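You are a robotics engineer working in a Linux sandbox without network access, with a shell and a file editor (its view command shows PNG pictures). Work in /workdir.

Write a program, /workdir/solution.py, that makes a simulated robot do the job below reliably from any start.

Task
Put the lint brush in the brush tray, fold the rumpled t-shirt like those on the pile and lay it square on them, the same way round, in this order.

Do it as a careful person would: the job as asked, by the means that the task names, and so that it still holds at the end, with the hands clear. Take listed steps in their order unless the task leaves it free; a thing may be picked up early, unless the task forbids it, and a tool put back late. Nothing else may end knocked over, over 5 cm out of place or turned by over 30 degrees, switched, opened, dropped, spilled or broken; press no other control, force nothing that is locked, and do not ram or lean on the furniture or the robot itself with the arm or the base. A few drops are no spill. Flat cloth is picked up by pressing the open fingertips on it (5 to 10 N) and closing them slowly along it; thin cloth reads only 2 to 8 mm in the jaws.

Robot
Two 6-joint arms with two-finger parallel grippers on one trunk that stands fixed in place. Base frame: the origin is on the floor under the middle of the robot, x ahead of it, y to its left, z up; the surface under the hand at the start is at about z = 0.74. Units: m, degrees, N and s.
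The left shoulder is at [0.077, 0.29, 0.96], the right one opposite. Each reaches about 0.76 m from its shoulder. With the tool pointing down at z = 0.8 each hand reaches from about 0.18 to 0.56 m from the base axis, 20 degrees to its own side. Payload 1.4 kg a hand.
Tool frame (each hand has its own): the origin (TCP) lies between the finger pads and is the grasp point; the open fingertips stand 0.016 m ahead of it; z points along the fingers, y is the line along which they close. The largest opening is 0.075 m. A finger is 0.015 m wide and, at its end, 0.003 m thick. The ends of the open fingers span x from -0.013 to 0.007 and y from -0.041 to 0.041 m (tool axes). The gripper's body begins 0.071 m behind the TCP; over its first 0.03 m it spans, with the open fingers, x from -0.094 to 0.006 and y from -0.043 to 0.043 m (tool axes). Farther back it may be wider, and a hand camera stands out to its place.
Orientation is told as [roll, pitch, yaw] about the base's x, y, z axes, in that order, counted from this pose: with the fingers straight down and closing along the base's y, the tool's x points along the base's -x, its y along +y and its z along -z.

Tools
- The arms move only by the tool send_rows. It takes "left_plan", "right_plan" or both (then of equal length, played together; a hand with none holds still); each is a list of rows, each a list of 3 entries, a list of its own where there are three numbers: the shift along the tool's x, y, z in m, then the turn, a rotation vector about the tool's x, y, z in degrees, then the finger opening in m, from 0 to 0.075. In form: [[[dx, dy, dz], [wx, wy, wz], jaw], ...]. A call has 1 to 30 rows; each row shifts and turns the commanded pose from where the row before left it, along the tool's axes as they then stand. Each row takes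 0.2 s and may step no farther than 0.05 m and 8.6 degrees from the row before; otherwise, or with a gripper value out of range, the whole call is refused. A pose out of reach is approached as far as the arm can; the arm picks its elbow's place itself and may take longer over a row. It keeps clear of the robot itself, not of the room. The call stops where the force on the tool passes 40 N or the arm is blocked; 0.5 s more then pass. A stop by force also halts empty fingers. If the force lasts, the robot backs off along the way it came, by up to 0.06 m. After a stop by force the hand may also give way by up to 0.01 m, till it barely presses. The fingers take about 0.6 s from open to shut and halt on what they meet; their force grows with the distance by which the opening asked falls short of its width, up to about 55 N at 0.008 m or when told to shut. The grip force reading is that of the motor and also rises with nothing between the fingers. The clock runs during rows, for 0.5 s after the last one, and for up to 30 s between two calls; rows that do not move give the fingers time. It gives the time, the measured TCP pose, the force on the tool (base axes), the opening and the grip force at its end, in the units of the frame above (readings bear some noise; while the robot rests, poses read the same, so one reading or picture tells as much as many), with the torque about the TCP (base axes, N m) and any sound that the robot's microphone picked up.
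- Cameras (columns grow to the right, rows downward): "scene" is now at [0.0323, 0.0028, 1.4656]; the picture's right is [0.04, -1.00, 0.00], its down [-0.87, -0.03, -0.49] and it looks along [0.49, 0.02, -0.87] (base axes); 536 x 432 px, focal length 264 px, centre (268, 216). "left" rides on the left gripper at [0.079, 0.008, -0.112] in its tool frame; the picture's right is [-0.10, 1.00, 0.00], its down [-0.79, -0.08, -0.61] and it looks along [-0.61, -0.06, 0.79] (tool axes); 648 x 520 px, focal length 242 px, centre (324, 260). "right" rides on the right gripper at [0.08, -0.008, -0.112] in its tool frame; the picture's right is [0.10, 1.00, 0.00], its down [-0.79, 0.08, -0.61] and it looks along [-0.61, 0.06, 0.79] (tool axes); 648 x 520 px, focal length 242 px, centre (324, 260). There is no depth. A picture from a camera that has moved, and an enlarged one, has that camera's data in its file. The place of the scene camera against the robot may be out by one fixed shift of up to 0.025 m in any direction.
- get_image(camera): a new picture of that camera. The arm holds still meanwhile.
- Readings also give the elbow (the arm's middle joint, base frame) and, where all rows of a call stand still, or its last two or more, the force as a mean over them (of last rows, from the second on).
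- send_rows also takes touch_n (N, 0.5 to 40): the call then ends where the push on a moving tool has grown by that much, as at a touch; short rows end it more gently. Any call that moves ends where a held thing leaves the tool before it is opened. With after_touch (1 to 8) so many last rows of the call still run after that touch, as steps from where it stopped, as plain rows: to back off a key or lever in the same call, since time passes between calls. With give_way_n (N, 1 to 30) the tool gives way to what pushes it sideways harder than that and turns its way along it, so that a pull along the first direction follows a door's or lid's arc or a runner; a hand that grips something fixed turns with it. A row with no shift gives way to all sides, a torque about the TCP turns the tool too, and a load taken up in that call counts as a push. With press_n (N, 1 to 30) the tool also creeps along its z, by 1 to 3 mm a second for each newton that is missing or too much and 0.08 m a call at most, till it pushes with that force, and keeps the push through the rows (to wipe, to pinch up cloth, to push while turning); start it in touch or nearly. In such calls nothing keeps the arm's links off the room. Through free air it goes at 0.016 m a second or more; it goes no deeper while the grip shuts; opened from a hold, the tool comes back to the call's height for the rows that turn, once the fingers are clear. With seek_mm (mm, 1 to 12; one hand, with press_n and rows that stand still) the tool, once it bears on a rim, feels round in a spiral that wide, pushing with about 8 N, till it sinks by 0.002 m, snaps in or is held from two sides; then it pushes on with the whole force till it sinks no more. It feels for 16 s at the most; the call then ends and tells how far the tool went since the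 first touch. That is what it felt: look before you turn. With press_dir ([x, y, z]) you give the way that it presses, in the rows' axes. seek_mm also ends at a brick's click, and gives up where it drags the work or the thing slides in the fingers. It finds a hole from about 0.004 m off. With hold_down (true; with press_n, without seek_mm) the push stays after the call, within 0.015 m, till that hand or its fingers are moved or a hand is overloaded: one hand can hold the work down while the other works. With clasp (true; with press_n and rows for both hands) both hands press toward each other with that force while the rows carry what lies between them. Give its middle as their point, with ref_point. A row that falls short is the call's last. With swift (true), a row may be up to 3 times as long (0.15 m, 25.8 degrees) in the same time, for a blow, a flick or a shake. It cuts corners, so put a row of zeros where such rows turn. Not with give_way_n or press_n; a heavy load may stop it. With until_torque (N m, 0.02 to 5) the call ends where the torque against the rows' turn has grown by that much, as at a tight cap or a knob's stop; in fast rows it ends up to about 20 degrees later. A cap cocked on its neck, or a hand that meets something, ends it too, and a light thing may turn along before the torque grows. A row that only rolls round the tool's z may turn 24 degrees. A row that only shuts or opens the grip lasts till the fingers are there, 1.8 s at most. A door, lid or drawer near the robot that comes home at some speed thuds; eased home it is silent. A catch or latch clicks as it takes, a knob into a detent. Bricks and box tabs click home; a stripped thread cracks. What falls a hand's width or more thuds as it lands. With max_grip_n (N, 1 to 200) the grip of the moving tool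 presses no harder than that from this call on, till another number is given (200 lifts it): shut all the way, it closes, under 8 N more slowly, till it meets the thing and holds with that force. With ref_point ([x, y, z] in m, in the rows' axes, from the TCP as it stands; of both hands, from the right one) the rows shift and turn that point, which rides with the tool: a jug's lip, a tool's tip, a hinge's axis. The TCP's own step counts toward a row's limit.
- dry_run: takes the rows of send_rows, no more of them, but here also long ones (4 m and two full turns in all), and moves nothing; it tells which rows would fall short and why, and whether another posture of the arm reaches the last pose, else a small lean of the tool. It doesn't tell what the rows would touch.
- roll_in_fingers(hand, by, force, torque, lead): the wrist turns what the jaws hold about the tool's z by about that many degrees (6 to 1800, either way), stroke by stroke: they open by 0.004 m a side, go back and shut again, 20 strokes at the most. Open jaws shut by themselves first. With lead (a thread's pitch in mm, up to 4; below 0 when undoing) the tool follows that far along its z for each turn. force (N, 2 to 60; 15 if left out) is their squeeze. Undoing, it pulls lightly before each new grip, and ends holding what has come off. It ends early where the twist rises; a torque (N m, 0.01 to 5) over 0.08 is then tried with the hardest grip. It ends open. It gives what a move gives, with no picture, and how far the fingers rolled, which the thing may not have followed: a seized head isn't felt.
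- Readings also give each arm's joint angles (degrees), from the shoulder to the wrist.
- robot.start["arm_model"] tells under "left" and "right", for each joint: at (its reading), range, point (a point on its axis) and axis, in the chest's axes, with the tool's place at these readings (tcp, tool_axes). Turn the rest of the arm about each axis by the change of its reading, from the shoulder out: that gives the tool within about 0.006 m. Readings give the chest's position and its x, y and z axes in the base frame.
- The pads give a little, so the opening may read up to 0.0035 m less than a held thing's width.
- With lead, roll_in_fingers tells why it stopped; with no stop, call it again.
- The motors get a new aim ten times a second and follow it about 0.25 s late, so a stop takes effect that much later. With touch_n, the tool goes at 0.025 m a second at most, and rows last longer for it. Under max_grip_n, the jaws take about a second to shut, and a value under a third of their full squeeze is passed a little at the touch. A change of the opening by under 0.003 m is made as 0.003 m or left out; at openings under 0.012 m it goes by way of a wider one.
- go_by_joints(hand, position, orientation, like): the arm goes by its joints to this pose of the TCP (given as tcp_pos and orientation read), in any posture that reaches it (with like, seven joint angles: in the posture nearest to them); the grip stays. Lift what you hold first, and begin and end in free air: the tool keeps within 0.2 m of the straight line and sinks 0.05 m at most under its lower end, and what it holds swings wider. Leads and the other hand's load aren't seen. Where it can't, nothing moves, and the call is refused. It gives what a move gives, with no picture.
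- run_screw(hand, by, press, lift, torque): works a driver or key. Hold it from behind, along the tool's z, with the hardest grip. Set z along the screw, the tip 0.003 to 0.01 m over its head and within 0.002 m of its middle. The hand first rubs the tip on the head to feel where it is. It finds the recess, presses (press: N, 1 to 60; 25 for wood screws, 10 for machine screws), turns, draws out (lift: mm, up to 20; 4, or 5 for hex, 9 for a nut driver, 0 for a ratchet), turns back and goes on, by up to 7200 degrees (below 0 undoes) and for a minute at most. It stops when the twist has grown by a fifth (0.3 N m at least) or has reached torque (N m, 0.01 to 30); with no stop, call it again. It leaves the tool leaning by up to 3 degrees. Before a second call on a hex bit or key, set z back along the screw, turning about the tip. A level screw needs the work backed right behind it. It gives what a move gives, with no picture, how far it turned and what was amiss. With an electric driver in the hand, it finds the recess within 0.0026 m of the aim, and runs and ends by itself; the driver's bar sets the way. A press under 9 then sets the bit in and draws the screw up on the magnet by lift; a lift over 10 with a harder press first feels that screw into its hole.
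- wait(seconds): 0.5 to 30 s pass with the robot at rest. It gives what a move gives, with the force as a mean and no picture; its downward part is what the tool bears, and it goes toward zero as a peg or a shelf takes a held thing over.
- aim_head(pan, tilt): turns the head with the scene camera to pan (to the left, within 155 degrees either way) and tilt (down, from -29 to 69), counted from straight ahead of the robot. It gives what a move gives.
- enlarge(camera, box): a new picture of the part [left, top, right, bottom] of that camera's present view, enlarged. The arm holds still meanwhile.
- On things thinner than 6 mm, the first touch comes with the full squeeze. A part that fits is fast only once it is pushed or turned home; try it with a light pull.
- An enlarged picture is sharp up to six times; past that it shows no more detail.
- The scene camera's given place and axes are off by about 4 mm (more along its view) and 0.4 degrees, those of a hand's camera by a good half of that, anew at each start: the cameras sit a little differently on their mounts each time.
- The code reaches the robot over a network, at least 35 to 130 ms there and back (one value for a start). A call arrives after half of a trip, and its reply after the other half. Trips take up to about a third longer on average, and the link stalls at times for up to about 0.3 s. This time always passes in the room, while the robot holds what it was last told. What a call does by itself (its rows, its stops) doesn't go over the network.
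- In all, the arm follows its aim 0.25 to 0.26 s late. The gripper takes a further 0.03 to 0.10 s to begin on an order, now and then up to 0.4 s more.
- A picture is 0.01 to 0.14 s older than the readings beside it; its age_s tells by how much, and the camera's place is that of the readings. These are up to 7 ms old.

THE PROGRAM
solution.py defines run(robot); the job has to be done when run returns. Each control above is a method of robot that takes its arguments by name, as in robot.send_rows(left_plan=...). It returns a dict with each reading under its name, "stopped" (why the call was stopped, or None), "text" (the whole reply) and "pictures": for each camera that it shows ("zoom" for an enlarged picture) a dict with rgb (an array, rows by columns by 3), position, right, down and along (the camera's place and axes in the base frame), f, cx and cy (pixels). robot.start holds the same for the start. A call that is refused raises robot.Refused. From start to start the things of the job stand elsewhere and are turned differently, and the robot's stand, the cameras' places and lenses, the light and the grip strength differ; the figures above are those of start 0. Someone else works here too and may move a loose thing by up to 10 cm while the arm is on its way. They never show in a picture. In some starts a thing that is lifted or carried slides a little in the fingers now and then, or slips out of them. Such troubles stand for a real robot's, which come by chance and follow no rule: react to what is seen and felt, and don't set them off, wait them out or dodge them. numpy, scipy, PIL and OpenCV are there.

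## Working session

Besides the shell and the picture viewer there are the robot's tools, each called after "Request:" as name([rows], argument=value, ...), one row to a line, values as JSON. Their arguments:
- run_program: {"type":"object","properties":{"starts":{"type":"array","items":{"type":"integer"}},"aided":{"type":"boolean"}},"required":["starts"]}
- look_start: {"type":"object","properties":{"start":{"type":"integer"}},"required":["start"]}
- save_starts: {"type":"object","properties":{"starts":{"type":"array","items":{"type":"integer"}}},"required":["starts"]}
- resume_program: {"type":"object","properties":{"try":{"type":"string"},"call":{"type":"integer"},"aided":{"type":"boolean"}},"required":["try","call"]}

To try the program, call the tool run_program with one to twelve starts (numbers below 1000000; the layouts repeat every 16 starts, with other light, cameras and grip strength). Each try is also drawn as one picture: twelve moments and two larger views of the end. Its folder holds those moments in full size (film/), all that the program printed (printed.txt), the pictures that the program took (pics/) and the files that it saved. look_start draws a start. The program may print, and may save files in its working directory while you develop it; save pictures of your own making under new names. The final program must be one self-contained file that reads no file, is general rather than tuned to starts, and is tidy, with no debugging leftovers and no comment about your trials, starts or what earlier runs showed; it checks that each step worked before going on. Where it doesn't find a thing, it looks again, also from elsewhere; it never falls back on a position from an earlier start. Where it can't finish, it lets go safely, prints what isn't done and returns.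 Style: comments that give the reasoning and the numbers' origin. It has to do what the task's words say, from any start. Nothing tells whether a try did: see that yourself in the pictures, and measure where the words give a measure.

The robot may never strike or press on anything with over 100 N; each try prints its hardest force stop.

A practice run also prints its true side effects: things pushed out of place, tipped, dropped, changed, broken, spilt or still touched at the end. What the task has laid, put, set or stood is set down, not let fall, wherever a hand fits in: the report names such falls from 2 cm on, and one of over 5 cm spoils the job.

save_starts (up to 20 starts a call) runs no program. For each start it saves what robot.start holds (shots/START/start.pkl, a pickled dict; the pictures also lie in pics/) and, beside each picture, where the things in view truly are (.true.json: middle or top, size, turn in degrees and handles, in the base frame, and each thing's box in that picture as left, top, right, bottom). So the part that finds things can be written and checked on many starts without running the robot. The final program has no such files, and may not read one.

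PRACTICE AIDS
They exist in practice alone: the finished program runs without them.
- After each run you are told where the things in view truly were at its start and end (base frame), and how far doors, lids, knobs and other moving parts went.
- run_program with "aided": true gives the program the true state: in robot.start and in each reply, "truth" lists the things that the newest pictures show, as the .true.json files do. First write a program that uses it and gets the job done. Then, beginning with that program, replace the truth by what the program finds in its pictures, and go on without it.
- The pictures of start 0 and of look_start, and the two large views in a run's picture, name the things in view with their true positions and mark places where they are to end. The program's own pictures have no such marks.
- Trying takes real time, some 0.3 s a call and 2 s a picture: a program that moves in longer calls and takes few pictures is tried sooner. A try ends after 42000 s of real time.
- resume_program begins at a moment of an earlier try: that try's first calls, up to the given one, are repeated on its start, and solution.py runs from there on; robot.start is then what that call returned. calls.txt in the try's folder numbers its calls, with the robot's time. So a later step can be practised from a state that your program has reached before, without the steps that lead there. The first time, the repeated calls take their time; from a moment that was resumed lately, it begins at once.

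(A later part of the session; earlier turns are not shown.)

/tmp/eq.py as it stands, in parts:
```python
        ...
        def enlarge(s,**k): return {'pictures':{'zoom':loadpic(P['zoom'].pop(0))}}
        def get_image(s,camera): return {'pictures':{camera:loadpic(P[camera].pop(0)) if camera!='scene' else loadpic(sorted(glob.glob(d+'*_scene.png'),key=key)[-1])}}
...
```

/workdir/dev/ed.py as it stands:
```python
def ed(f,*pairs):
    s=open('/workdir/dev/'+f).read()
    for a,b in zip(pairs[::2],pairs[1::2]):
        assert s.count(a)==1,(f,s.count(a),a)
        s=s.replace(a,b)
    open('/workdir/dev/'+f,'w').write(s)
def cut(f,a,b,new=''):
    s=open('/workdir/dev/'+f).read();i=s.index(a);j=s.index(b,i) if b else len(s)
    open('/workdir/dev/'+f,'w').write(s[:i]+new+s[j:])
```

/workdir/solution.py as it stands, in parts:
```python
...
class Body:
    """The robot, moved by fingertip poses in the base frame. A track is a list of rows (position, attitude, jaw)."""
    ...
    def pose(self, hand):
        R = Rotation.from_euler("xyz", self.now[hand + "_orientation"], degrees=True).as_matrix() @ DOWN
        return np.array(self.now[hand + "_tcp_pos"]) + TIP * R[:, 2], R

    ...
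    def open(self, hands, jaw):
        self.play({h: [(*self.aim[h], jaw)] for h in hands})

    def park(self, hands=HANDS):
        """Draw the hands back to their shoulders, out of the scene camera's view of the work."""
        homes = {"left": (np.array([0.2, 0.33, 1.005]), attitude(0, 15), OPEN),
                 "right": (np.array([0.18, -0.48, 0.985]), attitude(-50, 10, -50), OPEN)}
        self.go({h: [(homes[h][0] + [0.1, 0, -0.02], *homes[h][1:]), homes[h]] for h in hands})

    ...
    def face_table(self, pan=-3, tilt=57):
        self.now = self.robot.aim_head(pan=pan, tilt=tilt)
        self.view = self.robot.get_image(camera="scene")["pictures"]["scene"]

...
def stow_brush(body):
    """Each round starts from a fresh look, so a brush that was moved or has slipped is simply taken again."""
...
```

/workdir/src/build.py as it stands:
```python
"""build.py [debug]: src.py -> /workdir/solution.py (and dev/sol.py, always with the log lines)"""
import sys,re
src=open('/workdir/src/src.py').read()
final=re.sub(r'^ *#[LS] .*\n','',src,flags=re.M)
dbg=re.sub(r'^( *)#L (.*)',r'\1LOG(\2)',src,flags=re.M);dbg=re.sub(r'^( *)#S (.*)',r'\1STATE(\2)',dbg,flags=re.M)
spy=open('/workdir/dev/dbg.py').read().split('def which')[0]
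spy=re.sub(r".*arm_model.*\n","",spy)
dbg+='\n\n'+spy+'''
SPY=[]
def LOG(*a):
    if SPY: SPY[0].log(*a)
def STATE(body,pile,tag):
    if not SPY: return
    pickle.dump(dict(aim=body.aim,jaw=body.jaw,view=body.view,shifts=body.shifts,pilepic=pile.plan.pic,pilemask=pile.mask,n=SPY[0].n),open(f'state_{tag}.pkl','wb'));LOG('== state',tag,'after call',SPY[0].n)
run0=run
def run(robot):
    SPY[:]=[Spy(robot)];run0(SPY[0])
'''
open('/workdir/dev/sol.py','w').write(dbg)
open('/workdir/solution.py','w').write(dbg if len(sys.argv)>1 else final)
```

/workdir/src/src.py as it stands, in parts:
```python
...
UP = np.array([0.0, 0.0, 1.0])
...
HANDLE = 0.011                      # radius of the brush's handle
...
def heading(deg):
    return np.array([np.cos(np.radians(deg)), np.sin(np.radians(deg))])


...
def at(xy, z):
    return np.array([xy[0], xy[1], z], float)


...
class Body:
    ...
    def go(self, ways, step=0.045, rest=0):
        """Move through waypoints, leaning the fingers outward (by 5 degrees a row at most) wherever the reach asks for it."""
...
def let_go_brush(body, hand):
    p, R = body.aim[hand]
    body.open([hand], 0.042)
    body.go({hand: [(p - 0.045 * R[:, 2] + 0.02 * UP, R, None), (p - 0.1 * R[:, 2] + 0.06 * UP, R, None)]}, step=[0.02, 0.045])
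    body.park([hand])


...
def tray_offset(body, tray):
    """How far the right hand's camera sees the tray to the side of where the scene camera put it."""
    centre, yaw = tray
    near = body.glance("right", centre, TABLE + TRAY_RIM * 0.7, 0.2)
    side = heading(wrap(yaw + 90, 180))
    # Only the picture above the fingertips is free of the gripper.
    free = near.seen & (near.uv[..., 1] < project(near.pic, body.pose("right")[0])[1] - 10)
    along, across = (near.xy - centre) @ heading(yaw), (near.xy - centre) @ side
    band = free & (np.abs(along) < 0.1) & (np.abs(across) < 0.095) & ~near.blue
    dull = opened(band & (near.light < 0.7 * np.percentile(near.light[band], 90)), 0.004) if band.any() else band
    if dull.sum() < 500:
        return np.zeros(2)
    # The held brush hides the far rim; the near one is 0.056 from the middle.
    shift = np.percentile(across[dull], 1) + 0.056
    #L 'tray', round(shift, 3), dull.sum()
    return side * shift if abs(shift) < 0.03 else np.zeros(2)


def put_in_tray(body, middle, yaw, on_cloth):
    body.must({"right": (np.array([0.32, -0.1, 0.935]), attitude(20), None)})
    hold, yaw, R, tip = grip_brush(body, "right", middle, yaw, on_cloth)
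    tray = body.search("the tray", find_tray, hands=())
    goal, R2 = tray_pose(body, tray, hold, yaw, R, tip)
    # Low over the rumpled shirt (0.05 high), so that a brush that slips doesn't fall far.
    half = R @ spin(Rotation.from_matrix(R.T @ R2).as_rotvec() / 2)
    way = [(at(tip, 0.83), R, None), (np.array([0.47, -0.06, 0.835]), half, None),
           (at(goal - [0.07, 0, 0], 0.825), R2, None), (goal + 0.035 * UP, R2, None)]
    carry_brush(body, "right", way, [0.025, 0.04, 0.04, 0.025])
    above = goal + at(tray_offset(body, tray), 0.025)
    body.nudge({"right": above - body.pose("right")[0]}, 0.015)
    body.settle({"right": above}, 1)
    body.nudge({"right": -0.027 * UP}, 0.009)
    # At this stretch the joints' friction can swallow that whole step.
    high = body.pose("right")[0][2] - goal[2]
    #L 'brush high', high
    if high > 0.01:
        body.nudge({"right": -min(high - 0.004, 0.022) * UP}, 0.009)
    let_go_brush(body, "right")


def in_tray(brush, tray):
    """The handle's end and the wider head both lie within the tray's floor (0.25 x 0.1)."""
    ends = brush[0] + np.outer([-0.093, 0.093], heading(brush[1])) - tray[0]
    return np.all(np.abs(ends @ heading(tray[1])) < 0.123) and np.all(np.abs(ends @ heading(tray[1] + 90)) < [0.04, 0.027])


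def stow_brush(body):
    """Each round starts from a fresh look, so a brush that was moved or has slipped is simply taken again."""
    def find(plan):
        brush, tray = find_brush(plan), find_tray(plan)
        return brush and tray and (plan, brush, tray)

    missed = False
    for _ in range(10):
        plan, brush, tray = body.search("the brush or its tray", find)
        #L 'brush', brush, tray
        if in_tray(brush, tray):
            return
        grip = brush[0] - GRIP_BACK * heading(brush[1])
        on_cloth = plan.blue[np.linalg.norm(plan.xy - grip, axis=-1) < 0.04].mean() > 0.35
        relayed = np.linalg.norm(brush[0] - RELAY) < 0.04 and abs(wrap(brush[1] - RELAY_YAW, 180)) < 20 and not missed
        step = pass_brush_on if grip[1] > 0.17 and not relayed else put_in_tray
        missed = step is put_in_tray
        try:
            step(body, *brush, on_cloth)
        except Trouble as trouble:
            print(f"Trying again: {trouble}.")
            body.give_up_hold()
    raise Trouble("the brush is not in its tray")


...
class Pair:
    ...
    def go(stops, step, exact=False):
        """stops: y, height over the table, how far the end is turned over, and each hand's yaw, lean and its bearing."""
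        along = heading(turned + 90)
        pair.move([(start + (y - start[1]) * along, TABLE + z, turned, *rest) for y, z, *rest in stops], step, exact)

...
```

```bash
cd /workdir/runs; for d in 075_start7* 072_start6*; do echo == $d; grep -h -B2 -A14 "^tray" $d/log.txt | grep -v "^#" | cut -c1-120 | head -11; done
```

```text
== 075_start72
      r [0.7557, -0.2236, 0.8227] [49.3, -0.5, -84.5] F [-17.2, 0.1, 1.9] w 0.0224 g 30.7
tray -0.028 2646
      r [0.7299, -0.2307, 0.7824] [47.7, -0.4, -84.9] F [12.8, 1.1, -4.1] w 0.0224 g 29.5
      r [0.7306, -0.2306, 0.7949] [47.9, -0.4, -84.9] F [6.9, 0.4, -3.3] w 0.0224 g 29.7
      r [0.7342, -0.2305, 0.7907] [49.2, -0.5, -85.0] F [-8.8, -0.4, 3.7] w 0.0224 g 29.2
brush high 0.014368242988100355
      r [0.7314, -0.2307, 0.7749] [48.3, -0.4, -84.9] F [-1.5, -0.1, -0.1] w 0.0224 g 29.5
      r [0.7328, -0.2305, 0.7763] [48.6, -0.5, -85.0] F [-6.6, 0.4, 1.5] w 0.0422 g 0.1
      r [0.6654, -0.2366, 0.9031] [50.6, -0.6, -85.3] F [6.8, 0.8, -0.8] w 0.0422 g 0.0
== 075_start73
      r [0.6909, -0.3524, 0.8223] [31.9, -0.9, -84.8] F [-16.1, 2.9, 0.0] w 0.0228 g 29.6
tray -0.014 2440
      r [0.6741, -0.3487, 0.776] [29.6, -0.3, -84.7] F [16.5, -2.5, -4.0] w 0.0228 g 29.9
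      r [0.6813, -0.3498, 0.7969] [30.5, -0.5, -84.7] F [-5.0, 0.2, -1.8] w 0.0227 g 29.9
      r [0.6877, -0.3511, 0.7954] [32.5, -1.1, -84.8] F [0.7, 0.8, 1.7] w 0.0227 g 29.8
brush high 0.023057151244262664
      r [0.6866, -0.3515, 0.7725] [32.1, -1.0, -84.8] F [-10.7, 2.0, 2.2] w 0.0227 g 29.6
      r [0.6868, -0.351, 0.7727] [32.1, -0.9, -84.8] F [-3.4, 0.4, 2.1] w 0.0417 g 0.1
      r [0.636, -0.353, 0.9019] [31.8, -1.1, -85.6] F [9.8, -1.3, 0.1] w 0.0417 g 0.1
== 075_start74
      r [0.7308, -0.3181, 0.8215] [39.6, 0.0, -93.8] F [-15.3, 1.6, 0.6] w 0.0223 g 29.9
tray -0.019 2507
      r [0.7103, -0.3153, 0.7852] [38.1, 0.1, -93.8] F [0.4, -0.9, -0.4] w 0.0223 g 29.5
      r [0.71, -0.3159, 0.7893] [37.7, 0.1, -93.8] F [-1.8, -0.2, -3.9] w 0.0223 g 29.3
      r [0.7166, -0.3161, 0.7878] [39.7, 0.0, -93.8] F [-11.7, 0.8, 2.5] w 0.0223 g 29.6
brush high 0.013449850897290894
      r [0.7178, -0.318, 0.7824] [40.1, 0.0, -93.9] F [-5.5, 0.1, 2.6] w 0.0223 g 28.8
      r [0.7177, -0.3178, 0.7819] [40.0, 0.0, -93.9] F [-6.4, 1.5, 2.6] w 0.0422 g 0.1
      r [0.6576, -0.3123, 0.9113] [40.6, 0.1, -94.1] F [10.2, -1.0, -0.9] w 0.0422 g 0.0
== 075_start75
      r [0.7287, -0.2977, 0.8216] [37.6, 1.1, -102.4] F [-16.3, 0.3, 0.0] w 0.0226 g 29.6
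tray -0.022 2363
      r [0.7069, -0.2964, 0.7831] [36.2, 0.7, -102.4] F [14.6, -0.3, -4.2] w 0.0226 g 29.1
      r [0.7045, -0.2964, 0.7866] [35.4, 0.5, -102.5] F [-1.8, 0.3, -3.0] w 0.0226 g 29.5
      r [0.7122, -0.2976, 0.7887] [37.6, 1.0, -102.5] F [-7.1, -0.1, 2.5] w 0.0226 g 29.4
brush high 0.014777052157931236
      r [0.7112, -0.2973, 0.7752] [37.2, 0.9, -102.5] F [-5.9, -0.1, 2.3] w 0.0226 g 29.5
      r [0.7111, -0.2969, 0.7756] [37.2, 0.9, -102.5] F [0.1, -0.1, 1.1] w 0.0415 g 0.0
      r [0.6582, -0.287, 0.9107] [38.4, 1.4, -102.7] F [3.7, -0.1, -0.7] w 0.0415 g 0.1
== 075_start76
      r [0.6741, -0.3225, 0.8233] [35.1, -3.4, -61.6] F [-1.4, 0.1, -0.8] w 0.0218 g 31.6
tray -0.011 2548
      r [0.6678, -0.3222, 0.7964] [34.8, -3.2, -61.6] F [-0.3, 0.0, 1.3] w 0.0218 g 31.4
      r [0.6699, -0.323, 0.7751] [35.2, -3.4, -61.6] F [-3.4, 0.5, 1.6] w 0.0218 g 31.3
brush high 0.0016141334973589494
      r [0.6704, -0.3228, 0.7721] [35.6, -3.6, -61.7] F [2.3, -0.6, 0.6] w 0.0419 g 0.1
      r [0.6189, -0.3457, 0.9013] [35.3, -3.3, -62.0] F [6.7, -0.9, -1.0] w 0.0419 g 0.0
      r [0.1807, -0.482, 1.014] [-0.2, -10.3, -50.2] F [2.5, -2.4, 1.0] w 0.0747 g 0.1
brush (array([ 0.69608082, -0.35962871]), -63.43494987487793) (array([ 0.70413348, -0.35864487]), -61.07357978820801)
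== 075_start77
      r [0.6761, -0.3468, 0.8271] [33.6, -2.4, -69.2] F [-15.2, 2.3, 0.2] w 0.0218 g 35.5
tray 0.005 2741
      r [0.6792, -0.3426, 0.7981] [32.9, -1.9, -69.2] F [-13.7, 1.6, 1.0] w 0.0218 g 35.4
      r [0.6843, -0.3436, 0.7979] [33.5, -2.3, -69.2] F [-10.4, 2.3, 0.8] w 0.0218 g 35.2
      r [0.6894, -0.3445, 0.7839] [34.6, -2.9, -69.2] F [-10.6, 1.9, 3.3] w 0.0218 g 35.4
brush high 0.011103283547371667
      r [0.6924, -0.3449, 0.7841] [35.3, -3.2, -69.2] F [-7.6, -0.3, 5.8] w 0.0218 g 35.7
      r [0.6926, -0.3453, 0.7855] [35.4, -3.3, -69.2] F [2.8, -1.3, 0.5] w 0.0418 g 0.0
      r [0.6373, -0.3567, 0.8966] [33.4, -2.4, -69.7] F [7.7, -1.2, -0.3] w 0.0418 g 0.1
== 072_start60
      r [0.673, -0.3282, 0.8268] [35.6, -3.5, -62.4] F [-12.6, 2.8, 0.1] w 0.0223 g 30.0
tray -0.004 2656
      r [0.6733, -0.3271, 0.8031] [35.8, -3.6, -62.4] F [2.8, -1.1, 1.6] w 0.0223 g 30.7
      r [0.6697, -0.3267, 0.7945] [35.3, -3.2, -62.4] F [-9.4, 2.1, 2.0] w 0.0223 g 30.2
      r [0.6719, -0.3274, 0.7741] [36.1, -3.7, -62.4] F [1.1, -0.9, 1.2] w 0.0222 g 29.6
brush high 0.0007644015172452168
      r [0.6717, -0.3267, 0.7739] [36.0, -3.7, -62.4] F [1.8, -1.9, 0.7] w 0.0422 g 0.1
      r [0.6204, -0.3481, 0.8992] [35.3, -3.4, -62.5] F [12.7, -3.4, 0.1] w 0.0422 g 0.1
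      r [0.1802, -0.4822, 1.0159] [-0.5, -10.7, -50.2] F [2.5, -2.5, 2.1] w 0.075 g 0.1
== 072_start61
      r [0.6821, -0.3437, 0.8221] [35.7, -2.7, -69.2] F [-15.4, 2.0, 0.2] w 0.0223 g 30.0
tray -0.007 2511
      r [0.68, -0.3435, 0.8031] [35.7, -2.7, -69.2] F [-2.2, 1.1, 2.2] w 0.0223 g 30.4
      r [0.6801, -0.3432, 0.8] [35.9, -2.8, -69.2] F [8.3, -3.0, -1.3] w 0.0223 g 30.4
      r [0.6824, -0.3436, 0.782] [36.6, -3.2, -69.2] F [-9.3, 1.6, 2.2] w 0.0223 g 30.4
brush high 0.00873408800561748
      r [0.6826, -0.3437, 0.7793] [36.5, -3.2, -69.1] F [-8.7, 1.2, 2.2] w 0.0421 g 0.0
      r [0.6275, -0.358, 0.9035] [35.5, -2.8, -69.6] F [11.0, -2.8, 0.7] w 0.0421 g 0.1
      r [0.1803, -0.4834, 1.014] [-0.1, -10.4, -50.2] F [3.3, -1.7, 1.4] w 0.0748 g 0.0
== 072_start62
      r [0.7438, -0.2514, 0.8258] [41.4, 0.7, -95.7] F [-18.6, 0.6, 0.9] w 0.0221 g 28.7
tray -0.017 2615
      r [0.7237, -0.2536, 0.7817] [39.7, 0.5, -95.8] F [15.2, 0.4, -5.0] w 0.0224 g 29.6
      r [0.7244, -0.2533, 0.7899] [39.2, 0.4, -95.8] F [7.8, 1.0, -4.2] w 0.0224 g 29.2
      r [0.7319, -0.2539, 0.7928] [41.4, 0.7, -95.8] F [-4.5, 0.6, 0.6] w 0.0224 g 29.5
brush high 0.017976678917423605
      r [0.7337, -0.254, 0.7816] [41.9, 0.8, -95.8] F [3.2, 0.7, 1.1] w 0.0224 g 28.5
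      r [0.7351, -0.2541, 0.7823] [42.3, 0.8, -95.8] F [-2.6, 0.2, 2.3] w 0.0423 g 0.1
      r [0.6702, -0.2524, 0.9017] [42.3, 0.8, -95.8] F [9.1, -0.5, -0.7] w 0.0423 g 0.0
== 072_start63
      r [0.6984, -0.2978, 0.8246] [31.9, -0.2, -88.5] F [-16.8, 1.1, -0.6] w 0.0222 g 31.3
tray 0.008 2306
      r [0.7078, -0.2984, 0.797] [31.8, -0.1, -88.5] F [-19.8, 1.2, 1.4] w 0.0216 g 28.3
      r [0.7102, -0.2984, 0.7789] [32.2, -0.2, -88.4] F [5.1, -0.1, 0.7] w 0.0216 g 27.9
brush high 0.00650793568695851
      r [0.7107, -0.2991, 0.7783] [32.3, -0.5, -88.6] F [-4.6, 0.2, 1.8] w 0.0415 g 0.1
      r [0.6601, -0.2971, 0.9065] [32.1, -0.5, -88.7] F [10.0, -0.5, 0.8] w 0.0415 g 0.0
      r [0.1804, -0.4805, 1.0164] [-0.4, -10.5, -50.2] F [3.3, -3.2, 2.7] w 0.0745 g 0.0
brush (array([ 0.7000261 , -0.34578606]), -94.51399230957031) (array([ 0.70583356, -0.34454611]), -88.31531202793121)
== 072_start64
      r [0.7054, -0.3567, 0.8264] [49.0, -7.0, -61.2] F [-16.2, 3.6, -0.1] w 0.0221 g 28.8
tray -0.027 3346
      r [0.6815, -0.3633, 0.7795] [46.9, -5.3, -61.6] F [13.1, -2.3, -4.0] w 0.0221 g 28.9
      r [0.684, -0.3671, 0.7896] [46.8, -5.2, -61.6] F [-0.6, 1.2, -4.7] w 0.0221 g 29.1
      r [0.6905, -0.3691, 0.7906] [48.2, -6.6, -61.8] F [-10.0, 4.0, 2.8] w 0.0221 g 29.1
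brush high 0.014178206130750937
      r [0.6889, -0.3688, 0.7759] [47.8, -6.3, -61.8] F [-4.7, 1.7, 0.8] w 0.0221 g 29.0
      r [0.6893, -0.369, 0.7763] [47.9, -6.4, -61.8] F [-7.0, 2.4, 1.4] w 0.0421 g 0.2
      r [0.6263, -0.4017, 0.8991] [49.1, -7.5, -61.7] F [9.8, -3.2, -1.3] w 0.0421 g 0.0
== 072_start65
      r [0.6893, -0.2684, 0.8247] [28.3, 0.0, -89.4] F [-15.9, 0.1, -0.3] w 0.0229 g 31.2
tray -0.008 2095
      r [0.6802, -0.2687, 0.7878] [27.2, 0.1, -89.5] F [15.2, -0.4, -1.8] w 0.0229 g 31.3
      r [0.6797, -0.27, 0.7902] [26.9, 0.1, -89.6] F [-10.0, 1.4, -0.6] w 0.0229 g 31.8
      r [0.6845, -0.2712, 0.7811] [28.3, 0.1, -89.7] F [0.3, 0.2, 1.6] w 0.0229 g 31.3
brush high 0.00976965060397006
      r [0.6837, -0.2714, 0.7773] [27.9, 0.1, -89.7] F [-9.3, -0.1, 0.5] w 0.0419 g 0.0
      r [0.6363, -0.2703, 0.9083] [26.6, 0.1, -89.8] F [-2.6, -0.5, -3.8] w 0.0419 g 0.1
      r [0.1819, -0.4825, 1.0157] [-0.4, -10.4, -50.2] F [3.5, -4.3, 4.0] w 0.0749 g 0.0
```

```bash
cd /workdir/dev; python3 k15.py 2>&1 | cut -c1-200
```

```text
[ 0.698 -0.344] -90 [ 0.677 -0.359] -79 along [-0.102  0.081] side [0.041 0.006]
[ 0.727 -0.35 ] -98 [ 0.701 -0.362] -86 along [-0.102  0.08 ] side [0.046 0.009]
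[ 0.757 -0.354] -101 [ 0.725 -0.362] 86 along [ 0.102 -0.082] side [0.043 0.018]
[ 0.791 -0.36 ] -110 [ 0.763 -0.362] 76 along [ 0.101 -0.084] side [0.036 0.018]
[ 0.791 -0.361] -110 [ 0.762 -0.362] 76 along [ 0.101 -0.084] side [0.038 0.018]
start54 [-0.008  0.004] 2448 [-0.01   0.004] 2477 result [-0.003  0.003] along -0.007 tray moved [-0.     0.001] 0
start55 [-0.001  0.001] 2178 [-0.004  0.002] 2228 result [ 0.013 -0.019] along -0.01 tray moved [-0.  0.] 0
start56 [-0.007  0.037] 2642 [-0.016  0.049] 2954 result [ 0.007 -0.016] along 0.002 tray moved [-0.002 -0.   ] 1
start57 [-0.015 -0.001] 2329 [-0.015 -0.001] 2339 result [0.024 0.007] along 0.007 tray moved [ 0. -0.] 0
start58 [-0.008  0.016] 2520 [-0.016  0.016] 2627 result [ 0.007 -0.002] along -0.0 tray moved [-0.002 -0.   ] 0
start59 [-0.017  0.008] 2429 [-0.018  0.008] 2445 result [-0.012 -0.017] along 0.011 tray moved [-0. -0.] 0
start60 [-0.004  0.015] 2711 [-0.005  0.015] 2739 result [-0.002  0.   ] along 0.007 tray moved [-0.    -0.001] 0
start61 [-0.007  0.007] 2543 [-0.009  0.008] 2587 result [ 0.012 -0.003] along -0.005 tray moved [-0.002  0.001] 1
start62 [-0.017  0.021] 2648 [-0.021  0.021] 2693 result [0.021 0.006] along 0.017 tray moved [-0.002  0.   ] 0
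start63 [0.008 0.013] 2340 [0.006 0.014] 2388 result [ 0.004 -0.016] along 0.001 tray moved [-0.001  0.   ] 0
start64 [-0.027  0.037] 3384 [-0.028  0.057] 3754 result [ 0.018 -0.015] along 0.016 tray moved [-0.001 -0.   ] 0
start65 [-0.008 -0.004] 2106 [-0.008 -0.002] 2152 result [ 0.017 -0.   ] along -0.011 tray moved [-0. -0.] 0
start66 [-0.004  0.027] 2861 [-0.009  0.027] 2941 result [ 0.015 -0.006] along -0.001 tray moved [-0. -0.] 1
start67 [-0.011 -0.001] 2369 [-0.013 -0.   ] 2411 result [ 0.015 -0.   ] along -0.016 tray moved [ 0.001 -0.   ] 0
start68 [0.003 0.036] 2942 [-0.014  0.038] 3238 result [0.03  0.023] along 0.018 tray moved [-0.027 -0.002] 8
start69 [-0.008  0.029] 2651 [-0.015  0.03 ] 2749 result [ 0.01  -0.003] along 0.001 tray moved [-0.009  0.002] 4
start70 [-0.008  0.02 ] 2819 [-0.009  0.02 ] 2847 result [-0.002  0.022] along 0.003 tray moved [ 0. -0.] 0
start71 [-0.008 -0.009] 2100 [-0.009 -0.009] 2127 result [ 0.02  -0.009] along -0.018 tray moved [0. 0.] 0
start72 [-0.028  0.037] 2659 [-0.028  0.045] 2784 result [-0.001 -0.008] along 0.001 tray moved [-0. -0.] 0
start73 [-0.014  0.003] 2468 [-0.016  0.003] 2504 result [0.016 0.004] along 0.006 tray moved [ 0. -0.] 0
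start74 [-0.019  0.011] 2507 [-0.025  0.011] 2584 result [ 0.002 -0.02 ] along 0.005 tray moved [-0.003  0.001] 1
start75 [-0.022  0.008] 2391 [-0.023  0.008] 2407 result [-0.009 -0.019] along 0.015 tray moved [-0.003  0.   ] 0
start76 [-0.011  0.008] 2571 [-0.012  0.008] 2595 result [-0.004 -0.011] along -0.003 tray moved [-0.001  0.   ] 0
start77 [0.005 0.023] 2767 [0.003 0.024] 2831 result [ 0.015 -0.004] along -0.007 tray moved [-0.001 -0.   ] 0
start78 [-0.014  0.024] 2685 [-0.022  0.025] 2793 result [ 0.004 -0.003] along -0.004 tray moved [-0.  0.] 0
start79 [-0.008  0.009] 2383 [-0.009  0.009] 2406 result [ 0.012 -0.006] along -0.013 tray moved [-0.001 -0.   ] 0
start80 [-0.034  0.037] 3229 [-0.034  0.067] 3847 result [0.016 0.012] along 0.025 tray moved [0.001 0.   ] 0
start81 [-0.004 -0.002] 2091 [-0.006 -0.   ] 2131 result [0.021 0.   ] along -0.006 tray moved [ 0. -0.] 0
start82 [-0.01   0.037] 2973 [-0.02   0.044] 3281 result [0.017 0.005] along -0.014 tray moved [-0.002  0.001] 0
start83 [-0.002  0.009] 2532 [-0.004  0.009] 2584 result [0.041 0.006] along -0.01 tray moved [-0.019  0.005] 7
```

View /workdir/view/b.png

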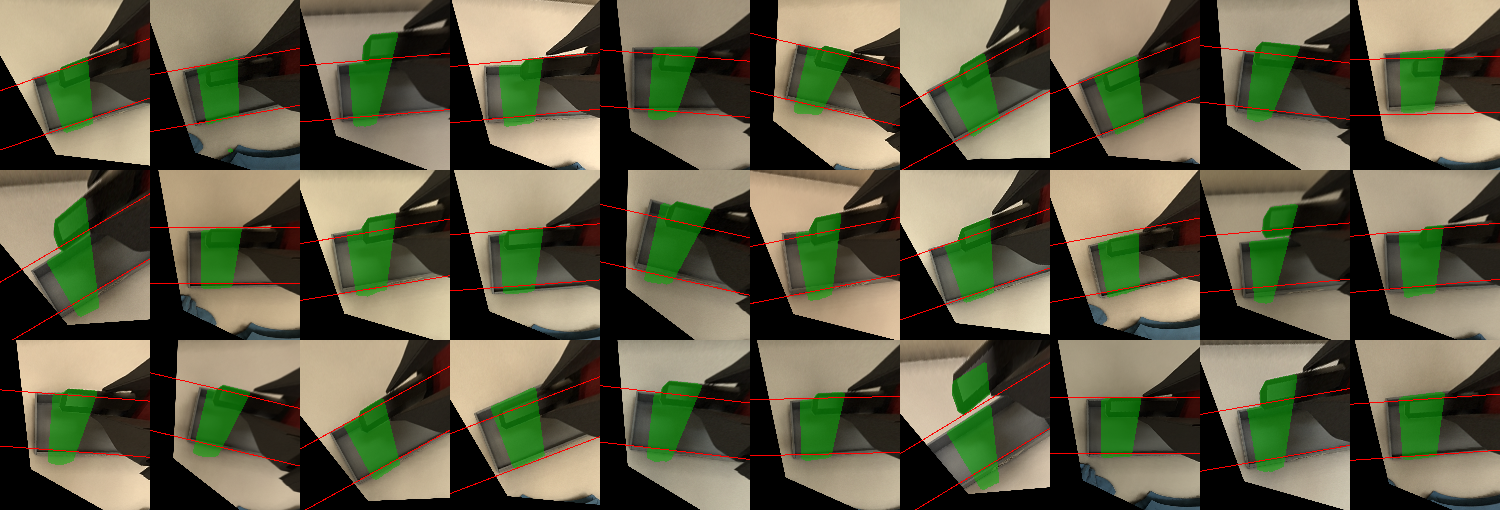

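```bash
cd /workdir; cat > dev/brushtest.py <<'EOF'
import subprocess,sys
subprocess.run(['python3','/workdir/src/build.py','debug'])
s=open('/workdir/solution.py').read()
s+='''
def run0(robot):
    body=Body(robot);body.face_table();body.park()
    play=body.play
    def play2(tracks,**o):
        r=play(tracks,**o)
        if 'right' in tracks and body.pose('right')[0][0]>.6:
            robot.enlarge(camera='scene',box=[270,130,430,250]);robot.get_image(camera='right')
            LOG('tip',body.pose('right')[0].round(4),'aim',body.aim['right'][0].round(4))
        return r
    if %s: body.play=play2
    try: stow_brush(body)
    except Trouble as t: print(t)
'''%(len(sys.argv)>1)
open('/workdir/solution.py','w').write(s)
EOF
python3 dev/brushtest.py pics; python3 - <<'EOF'
import json,glob
print(open('/workdir/start0/pics/000_scene.json').read()[:600])
EOF
```

```text
{"position": [0.0323, 0.0028, 1.4656], "right": [0.0351, -0.9994, 0.0], "down": [-0.8732, -0.0306, -0.4864], "along": [0.4861, 0.0171, -0.8737], "f": 263.7, "cx": 268.0, "cy": 216.0, "age_s": 0.044}
```

Request:
run_program(starts=[83,68])

```text
start 83: the program ran to its end; ended at 53 s after 51 calls; force stops 0; side effects: none; picture: runs/077_start83/film.png
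truly, at the start (base frame, m): lint brush middle [0.41, 0.292, 0.752], turned 5.0 degrees; brush tray top [0.685, -0.365, 0.744], turned -86.0 degrees; cleanroom t-shirt middle [0.451, -0.041, 0.754], its own corners (two of the hem, then the upper outer ends) [[0.212, 0.164, 0.742], [0.201, -0.19, 0.764], [0.577, -0.237, 0.743], [0.594, 0.231, 0.747]], the middle of its top edge [0.597, -0.049, 0.77], 44% lying open; folded cleanroom t-shirt middle [0.367, -0.396, 0.769], turned -89.0 degrees; folded cleanroom t-shirt middle [0.385, -0.403, 0.749], turned -91.0 degrees; brush tray middle [0.685, -0.365, 0.752], turned -86.0 degrees
truly, at the end (base frame, m): lint brush middle [0.69, -0.349, 0.756], turned -87.0 degrees; brush tray top [0.678, -0.363, 0.744], turned -83.0 degrees; cleanroom t-shirt middle [0.451, -0.041, 0.754], its own corners (two of the hem, then the upper outer ends) [[0.212, 0.164, 0.742], [0.201, -0.19, 0.764], [0.577, -0.237, 0.743], [0.594, 0.231, 0.747]], the middle of its top edge [0.597, -0.049, 0.77], 44% lying open; folded cleanroom t-shirt middle [0.367, -0.396, 0.769], turned -89.0 degrees; folded cleanroom t-shirt middle [0.385, -0.403, 0.749], turned -91.0 degrees

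start 68: the program ran to its end; ended at 80 s after 67 calls; force stops 0; side effects: none; picture: runs/077_start68/film.png
truly, at the start (base frame, m): lint brush middle [0.328, 0.245, 0.752], turned -20.0 degrees; brush tray top [0.735, -0.345, 0.744], turned -103.0 degrees; cleanroom t-shirt middle [0.451, -0.041, 0.754], its own corners (two of the hem, then the upper outer ends) [[0.212, 0.164, 0.742], [0.201, -0.19, 0.764], [0.577, -0.237, 0.743], [0.594, 0.231, 0.747]], the middle of its top edge [0.597, -0.049, 0.77], 44% lying open; folded cleanroom t-shirt middle [0.367, -0.396, 0.769], turned -89.0 degrees; folded cleanroom t-shirt middle [0.385, -0.403, 0.749], turned -91.0 degrees
truly, at the end (base frame, m): lint brush middle [0.756, -0.341, 0.756], turned -103.0 degrees; brush tray top [0.734, -0.345, 0.744], turned -102.0 degrees; cleanroom t-shirt middle [0.451, -0.041, 0.754], its own corners (two of the hem, then the upper outer ends) [[0.212, 0.164, 0.742], [0.201, -0.19, 0.764], [0.577, -0.237, 0.743], [0.594, 0.231, 0.747]], the middle of its top edge [0.597, -0.049, 0.77], 44% lying open; folded cleanroom t-shirt middle [0.367, -0.396, 0.769], turned -89.0 degrees; folded cleanroom t-shirt middle [0.385, -0.403, 0.749], turned -91.0 degrees
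Trying again: the fingers don't hold the brush's handle.
```

```bash
cd /workdir/runs; for d in 077_start83 077_start68; do echo == $d; grep -h -B8 -A44 "^tray" $d/log.txt | grep -v "^#" | cut -c1-120 | head -24; ls $d/pics | grep png | tr '\n' ' '; done; cd ../dev; cat > k16.py <<'EOF'
import sys,glob,cv2,numpy as np
rows=[]
for d in sys.argv[1:]:
    fs=sorted(glob.glob(f'/workdir/runs/{d}/pics/*.png'),key=lambda f:int(f.split('/')[-1].split('_')[0]))
    pairs=[(a,b) for a,b in zip(fs,fs[1:]) if 'zoom' in a and 'right' in b and abs(cv2.imread(a).shape[1]/cv2.imread(a).shape[0]-160/120)<.03][-6:]
    for k in (0,1):
        ims=[cv2.resize(cv2.imread(p[k]),(310,240)) for p in pairs]
        while len(ims)<6: ims.append(ims[0]*0)
        rows.append(np.hstack(ims))
cv2.imwrite('/workdir/view/b.png',np.vstack(rows))
EOF
python3 k16.py 077_start83 077_start68
```

```text
== 077_start83
      r [0.3055, 0.226, 0.7982] [19.8, 1.1, -7.9] F [-2.8, -4.9, -2.5] w 0.0224 g 34.7
      r [0.6855, -0.3192, 0.827] [30.2, -0.3, -86.0] F [-19.1, 1.1, -0.4] w 0.0224 g 34.4
tip [ 0.6935 -0.3187  0.8132] aim [ 0.696  -0.3157  0.793 ]
tray -0.002 2525
      r [0.6871, -0.3159, 0.8013] [30.4, -0.3, -85.8] F [-8.4, 0.2, 2.3] w 0.0224 g 34.6
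tip [ 0.6952 -0.3154  0.7875] aim [ 0.6966 -0.3129  0.7629]
      r [0.6874, -0.3154, 0.7991] [30.5, -0.3, -85.8] F [-0.7, -0.6, 0.8] w 0.0224 g 34.7
tip [ 0.6955 -0.3149  0.7853] aim [ 0.6957 -0.3133  0.7594]
      r [0.6934, -0.3154, 0.7821] [31.9, -0.5, -85.8] F [2.2, -0.9, 2.9] w 0.0224 g 34.4
tip [ 0.7018 -0.3149  0.7685] aim [ 0.6957 -0.3133  0.7324]
brush high 0.010469203631222945
      r [0.6964, -0.3166, 0.7816] [32.7, -0.6, -85.9] F [-11.3, 0.8, 7.0] w 0.0224 g 34.3
tip [ 0.705  -0.3161  0.7681] aim [ 0.6957 -0.3133  0.7259]
      r [0.6954, -0.3163, 0.7774] [32.3, -0.7, -86.0] F [-9.3, 0.8, 4.2] w 0.0424 g 0.0
tip [ 0.7039 -0.3159  0.7639] aim [ 0.6957 -0.3133  0.7259]
      r [0.6392, -0.3141, 0.8958] [30.0, -0.4, -86.0] F [8.3, -0.1, 0.5] w 0.0424 g 0.1
tip [ 0.6472 -0.3136  0.8819] aim [ 0.6458 -0.3159  0.8725]
      r [0.1806, -0.482, 1.0192] [-0.5, -10.4, -50.1] F [3.3, -0.9, 1.6] w 0.075 g 0.0
brush (array([ 0.70515915, -0.34573846]), -88.40885961055756) (array([ 0.688815  , -0.36134271]), -83.1572151184082)
000_left.png 000_right.png 000_scene.png 002_scene.png 004_zoom.png 006_left.png 019_zoom.png 023_right.png 032_zoom.png 035_zoom.png 036_right.png 037_right.png 039_zoom.png 040_right.png 042_zoom.png 043_right.png 045_zoom.png 046_right.png 048_zoom.png 049_right.png 052_zoom.png 053_right.png 055_zoom.png 056_right.png 059_zoom.png == 077_start68
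      r [0.2916, 0.2322, 0.7871] [17.2, 1.2, -7.4] F [-3.7, -7.8, -0.7] w 0.0213 g 27.8
      r [0.7356, -0.3062, 0.8408] [41.4, -3.2, -101.6] F [-16.6, -0.2, 0.2] w 0.0213 g 27.4
tip [ 0.7458 -0.309   0.8288] aim [ 0.7573 -0.2964  0.7978]
tray 0.002 3890
      r [0.7477, -0.3021, 0.7987] [41.1, -3.2, -101.9] F [-13.6, -0.4, 0.4] w 0.0213 g 28.3
tip [ 0.7579 -0.3049  0.7867] aim [ 0.7707 -0.2843  0.7568]
      r [0.7504, -0.2949, 0.8] [41.4, -3.1, -101.9] F [-18.4, -0.9, 1.9] w 0.0213 g 27.9
tip [ 0.7606 -0.2977  0.788 ] aim [ 0.7718 -0.2778  0.7578]
      r [0.7541, -0.2961, 0.7868] [42.6, -2.8, -102.1] F [-2.2, 0.0, 2.6] w 0.0213 g 28.4
tip [ 0.7646 -0.2989  0.775 ] aim [ 0.7718 -0.2778  0.7308]
brush high 0.012215101549614138
      r [0.7579, -0.2964, 0.786] [43.7, -2.6, -102.2] F [-8.9, -0.2, 3.8] w 0.0213 g 27.6
tip [ 0.7686 -0.2992  0.7744] aim [ 0.7718 -0.2778  0.7225]
      r [0.7587, -0.2967, 0.7886] [44.0, -2.4, -102.2] F [-0.5, -0.3, -0.1] w 0.0426 g 0.0
tip [ 0.7695 -0.2995  0.7771] aim [ 0.7718 -0.2778  0.7225]
      r [0.6907, -0.2741, 0.8981] [42.1, -3.1, -102.2] F [10.5, -0.2, -0.5] w 0.0426 g 0.0
tip [ 0.701  -0.277   0.8862] aim [ 0.7061 -0.2651  0.8569]
      r [0.1771, -0.4787, 1.0598] [-4.2, -12.9, -49.7] F [1.2, 1.0, -0.1] w 0.0749 g 0.1
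brush (array([ 0.7663503 , -0.33670817]), -101.63362884521484) (array([ 0.74243658, -0.34194608]), 77.94322967529297)
000_left.png 000_right.png 000_scene.png 002_scene.png 004_zoom.png 008_right.png 025_zoom.png 028_left.png 040_zoom.png 044_right.png 052_zoom.png 055_zoom.png 056_right.png 057_right.png 059_zoom.png 060_right.png 062_zoom.png 063_right.png 065_zoom.png 066_right.png 069_zoom.png 070_right.png 072_zoom.png 073_right.png 075_zoom.png 076_right.png 079_zoom.png Traceback (most recent call last):
  File "/workdir/dev/k16.py", line 8, in <module>
    while len(ims)<6: ims.append(ims[0]*0)
                                 ~~~^^^
IndexError: list index out of range
```

View /workdir/view/b.png

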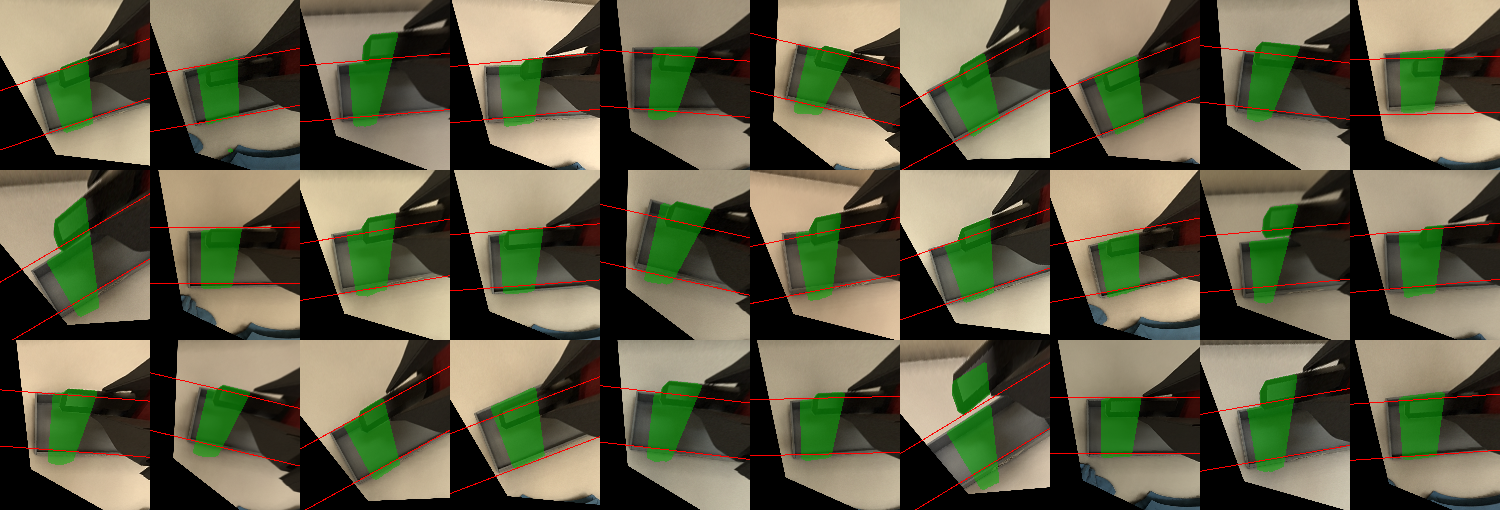

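```bash
cd /workdir/dev; cat > k16.py <<'EOF'
import sys,glob,cv2,numpy as np
rows=[]
n=lambda f:int(f.split('/')[-1].split('_')[0])
for d in sys.argv[1:]:
    fs=sorted(glob.glob(f'/workdir/runs/{d}/pics/*.png'),key=n)
    pairs=[(a,b) for a,b in zip(fs,fs[1:]) if 'zoom' in a and 'right' in b and n(b)==n(a)+1][-7:]
    for k in (0,1):
        ims=[cv2.imread(p[k]) for p in pairs]
        h,w=ims[0].shape[:2]
        ims=[cv2.resize(im[int(h*.1):int(h*.75),int(w*.25):int(w*.85)] if k==0 else im[:400,100:560],(270,230)) for im in ims]
        while len(ims)<7: ims.append(ims[0]*0)
        rows.append(np.hstack(ims))
cv2.imwrite('/workdir/view/b.png',(255*(np.vstack(rows)/255)**.7).astype(np.uint8))
EOF
python3 k16.py 077_start83 077_start68
```

```text
(no output)
```

View /workdir/view/b.png

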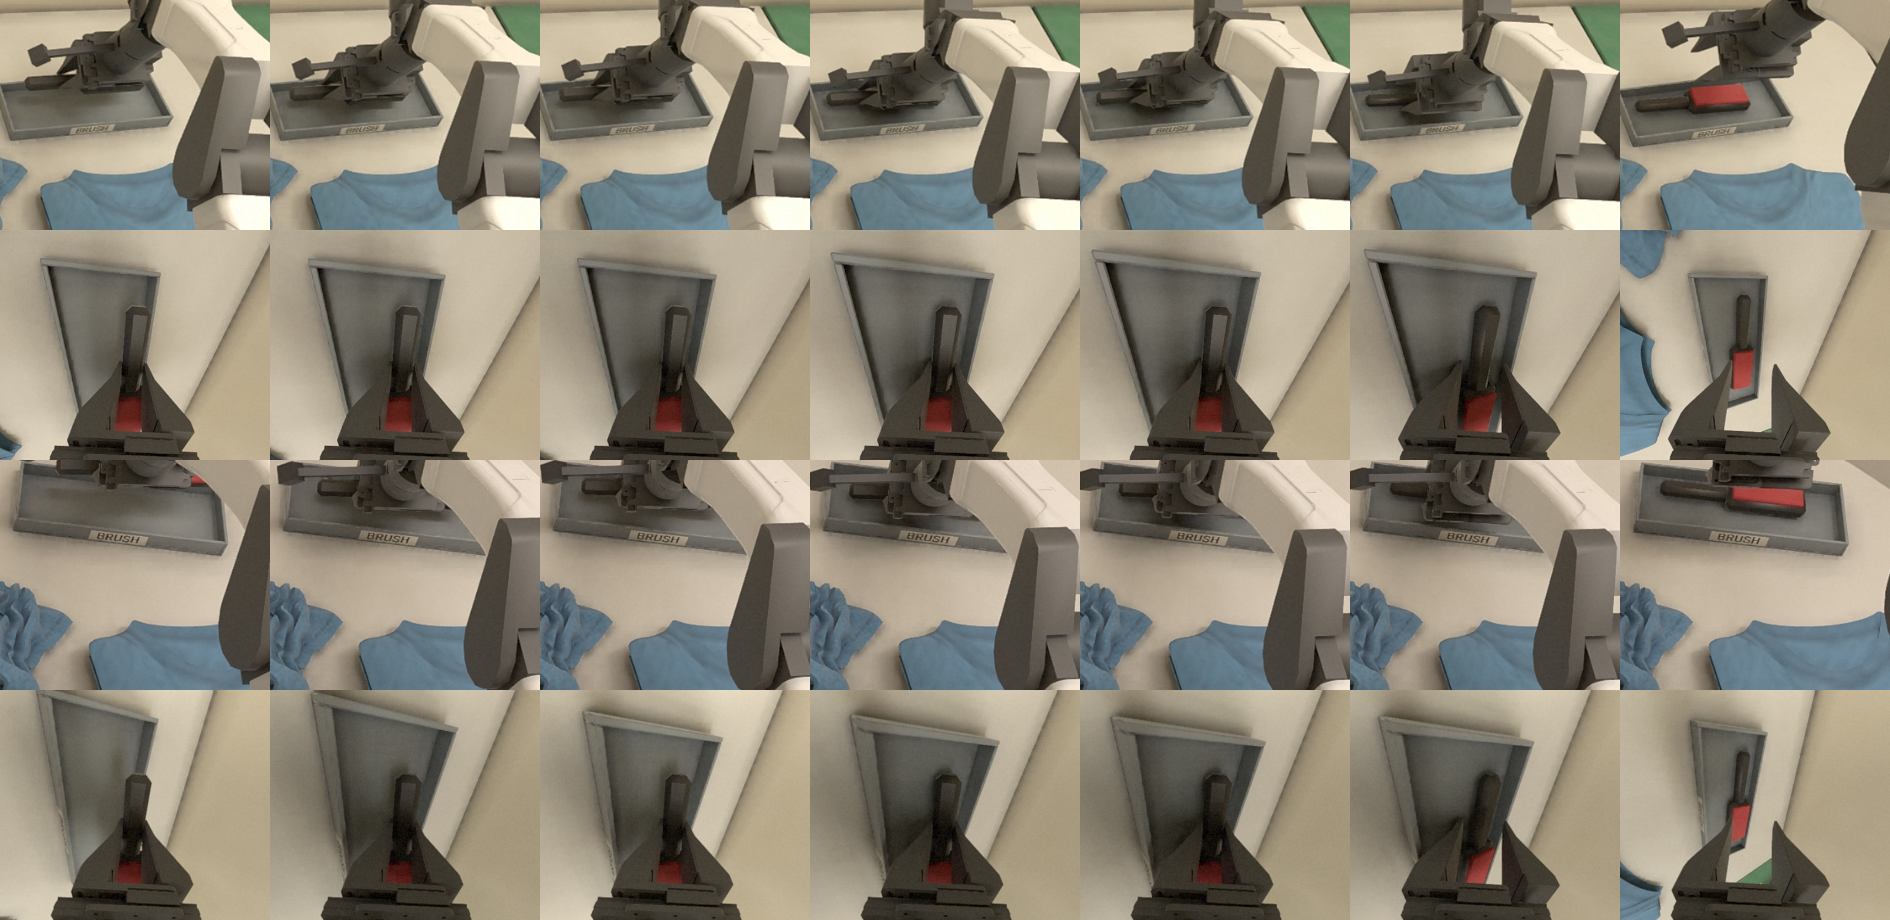

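```bash
cd /workdir/dev; cat > /tmp/e.py <<'EOF'
from ed import *
ed('../src/src.py',
'''    p, R = body.aim[hand]
    body.open([hand], 0.042)
    body.go({hand: [(p - 0.045 * R[:, 2] + 0.02 * UP, R, None), (p - 0.1 * R[:, 2] + 0.06 * UP, R, None)]}, step=[0.02, 0.045])
''',
'''    """Open, take the pressure off straight upward, and only then draw back: a finger that still presses drags the tray."""
    aim, R = body.aim[hand]
    p = at(aim, max(aim[2], body.pose(hand)[0][2]) + 0.012)
    body.open([hand], 0.042)
    way = (p, p - 0.015 * R[:, 2] + 0.025 * UP, p - 0.08 * R[:, 2] + 0.05 * UP)
    body.go({hand: [(q, R, None) for q in way]}, step=[0.02, 0.015, 0.045])
''',
'''    return side * shift if abs(shift) < 0.03 else np.zeros(2)''',
'''    return side * shift if abs(shift) < 0.036 else np.zeros(2)''',
'''    way = [(at(tip, 0.83), R, None), (np.array([0.47, -0.06, 0.835]), half, None),
           (at(goal - [0.07, 0, 0], 0.825), R2, None), (goal + 0.035 * UP, R2, None)]
''',
'''    # The way ends a little short, because the outstretched arm dips when it has to step back.
    way = [(at(tip, 0.83), R, None), (np.array([0.47, -0.06, 0.835]), half, None),
           (at(goal - [0.07, 0, 0], 0.825), R2, None), (goal + [-0.015, 0, 0.037], R2, None)]
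''',
'''    if high > 0.01:
''','''    if high > 0.012:
''',
'''def in_tray(brush, tray):
    """The handle's end and the wider head both lie within the tray's floor (0.25 x 0.1)."""
    ends = brush[0] + np.outer([-0.093, 0.093], heading(brush[1])) - tray[0]
    return np.all(np.abs(ends @ heading(tray[1])) < 0.123) and np.all(np.abs(ends @ heading(tray[1] + 90)) < [0.04, 0.027])
''',
'''def out_of_tray(brush, tray):
    """How far the handle's end or the wider head passes the tray's floor (0.25 x 0.1). Raised on it, they look 0.004 farther."""
    ends = brush[0] - 0.004 * X + np.outer([-0.093, 0.093], heading(brush[1])) - tray[0]
    return max(*np.abs(ends @ heading(tray[1])) - 0.125, *np.abs(ends @ heading(tray[1] + 90)) + [HANDLE, 0.024] - 0.05)
''',
'''    missed = False
    for _ in range(10):''','''    missed, leeway = False, 0.005
    for _ in range(10):''',
'''        if in_tray(brush, tray):
            return
''','''        out = out_of_tray(brush, tray)
        if out < leeway:
            return
        # A grip inside the light tray shoves it, so a brush at its wall isn't taken again for a mere error of the view.
        leeway = 0.012 if out < 0.04 else leeway
''')
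EOF
PYTHONPATH=. python3 /tmp/e.py; awk 'length>128' ../src/src.py; python3 brushtest.py
```

```text
        #L 'lay', self.mask.sum() * 4e-6, bearing(far.axis) - bearing(axis), (far.corner - near) @ across, collar is not None and (collar - near) @ across, (far.tip - far.point) @ far.across, creases[back].std()
    """How far the handle's end or the wider head passes the tray's floor (0.25 x 0.1). Raised on it, they look 0.004 farther."""
        #L 'pinched', [(h, 'deep', round((body.touch[h][:2] - grips[h].shift - grips[h].edge) @ grips[h].inward, 4), 'width', body.width(h)) for h in todo]
    #L 'packet', round(bearing(clockwise(axis)), 1), 'wide', packet.width, np.ptp(packet.edge @ clockwise(axis)), 'up', up.min(), up.max(), 'aside', aside
```

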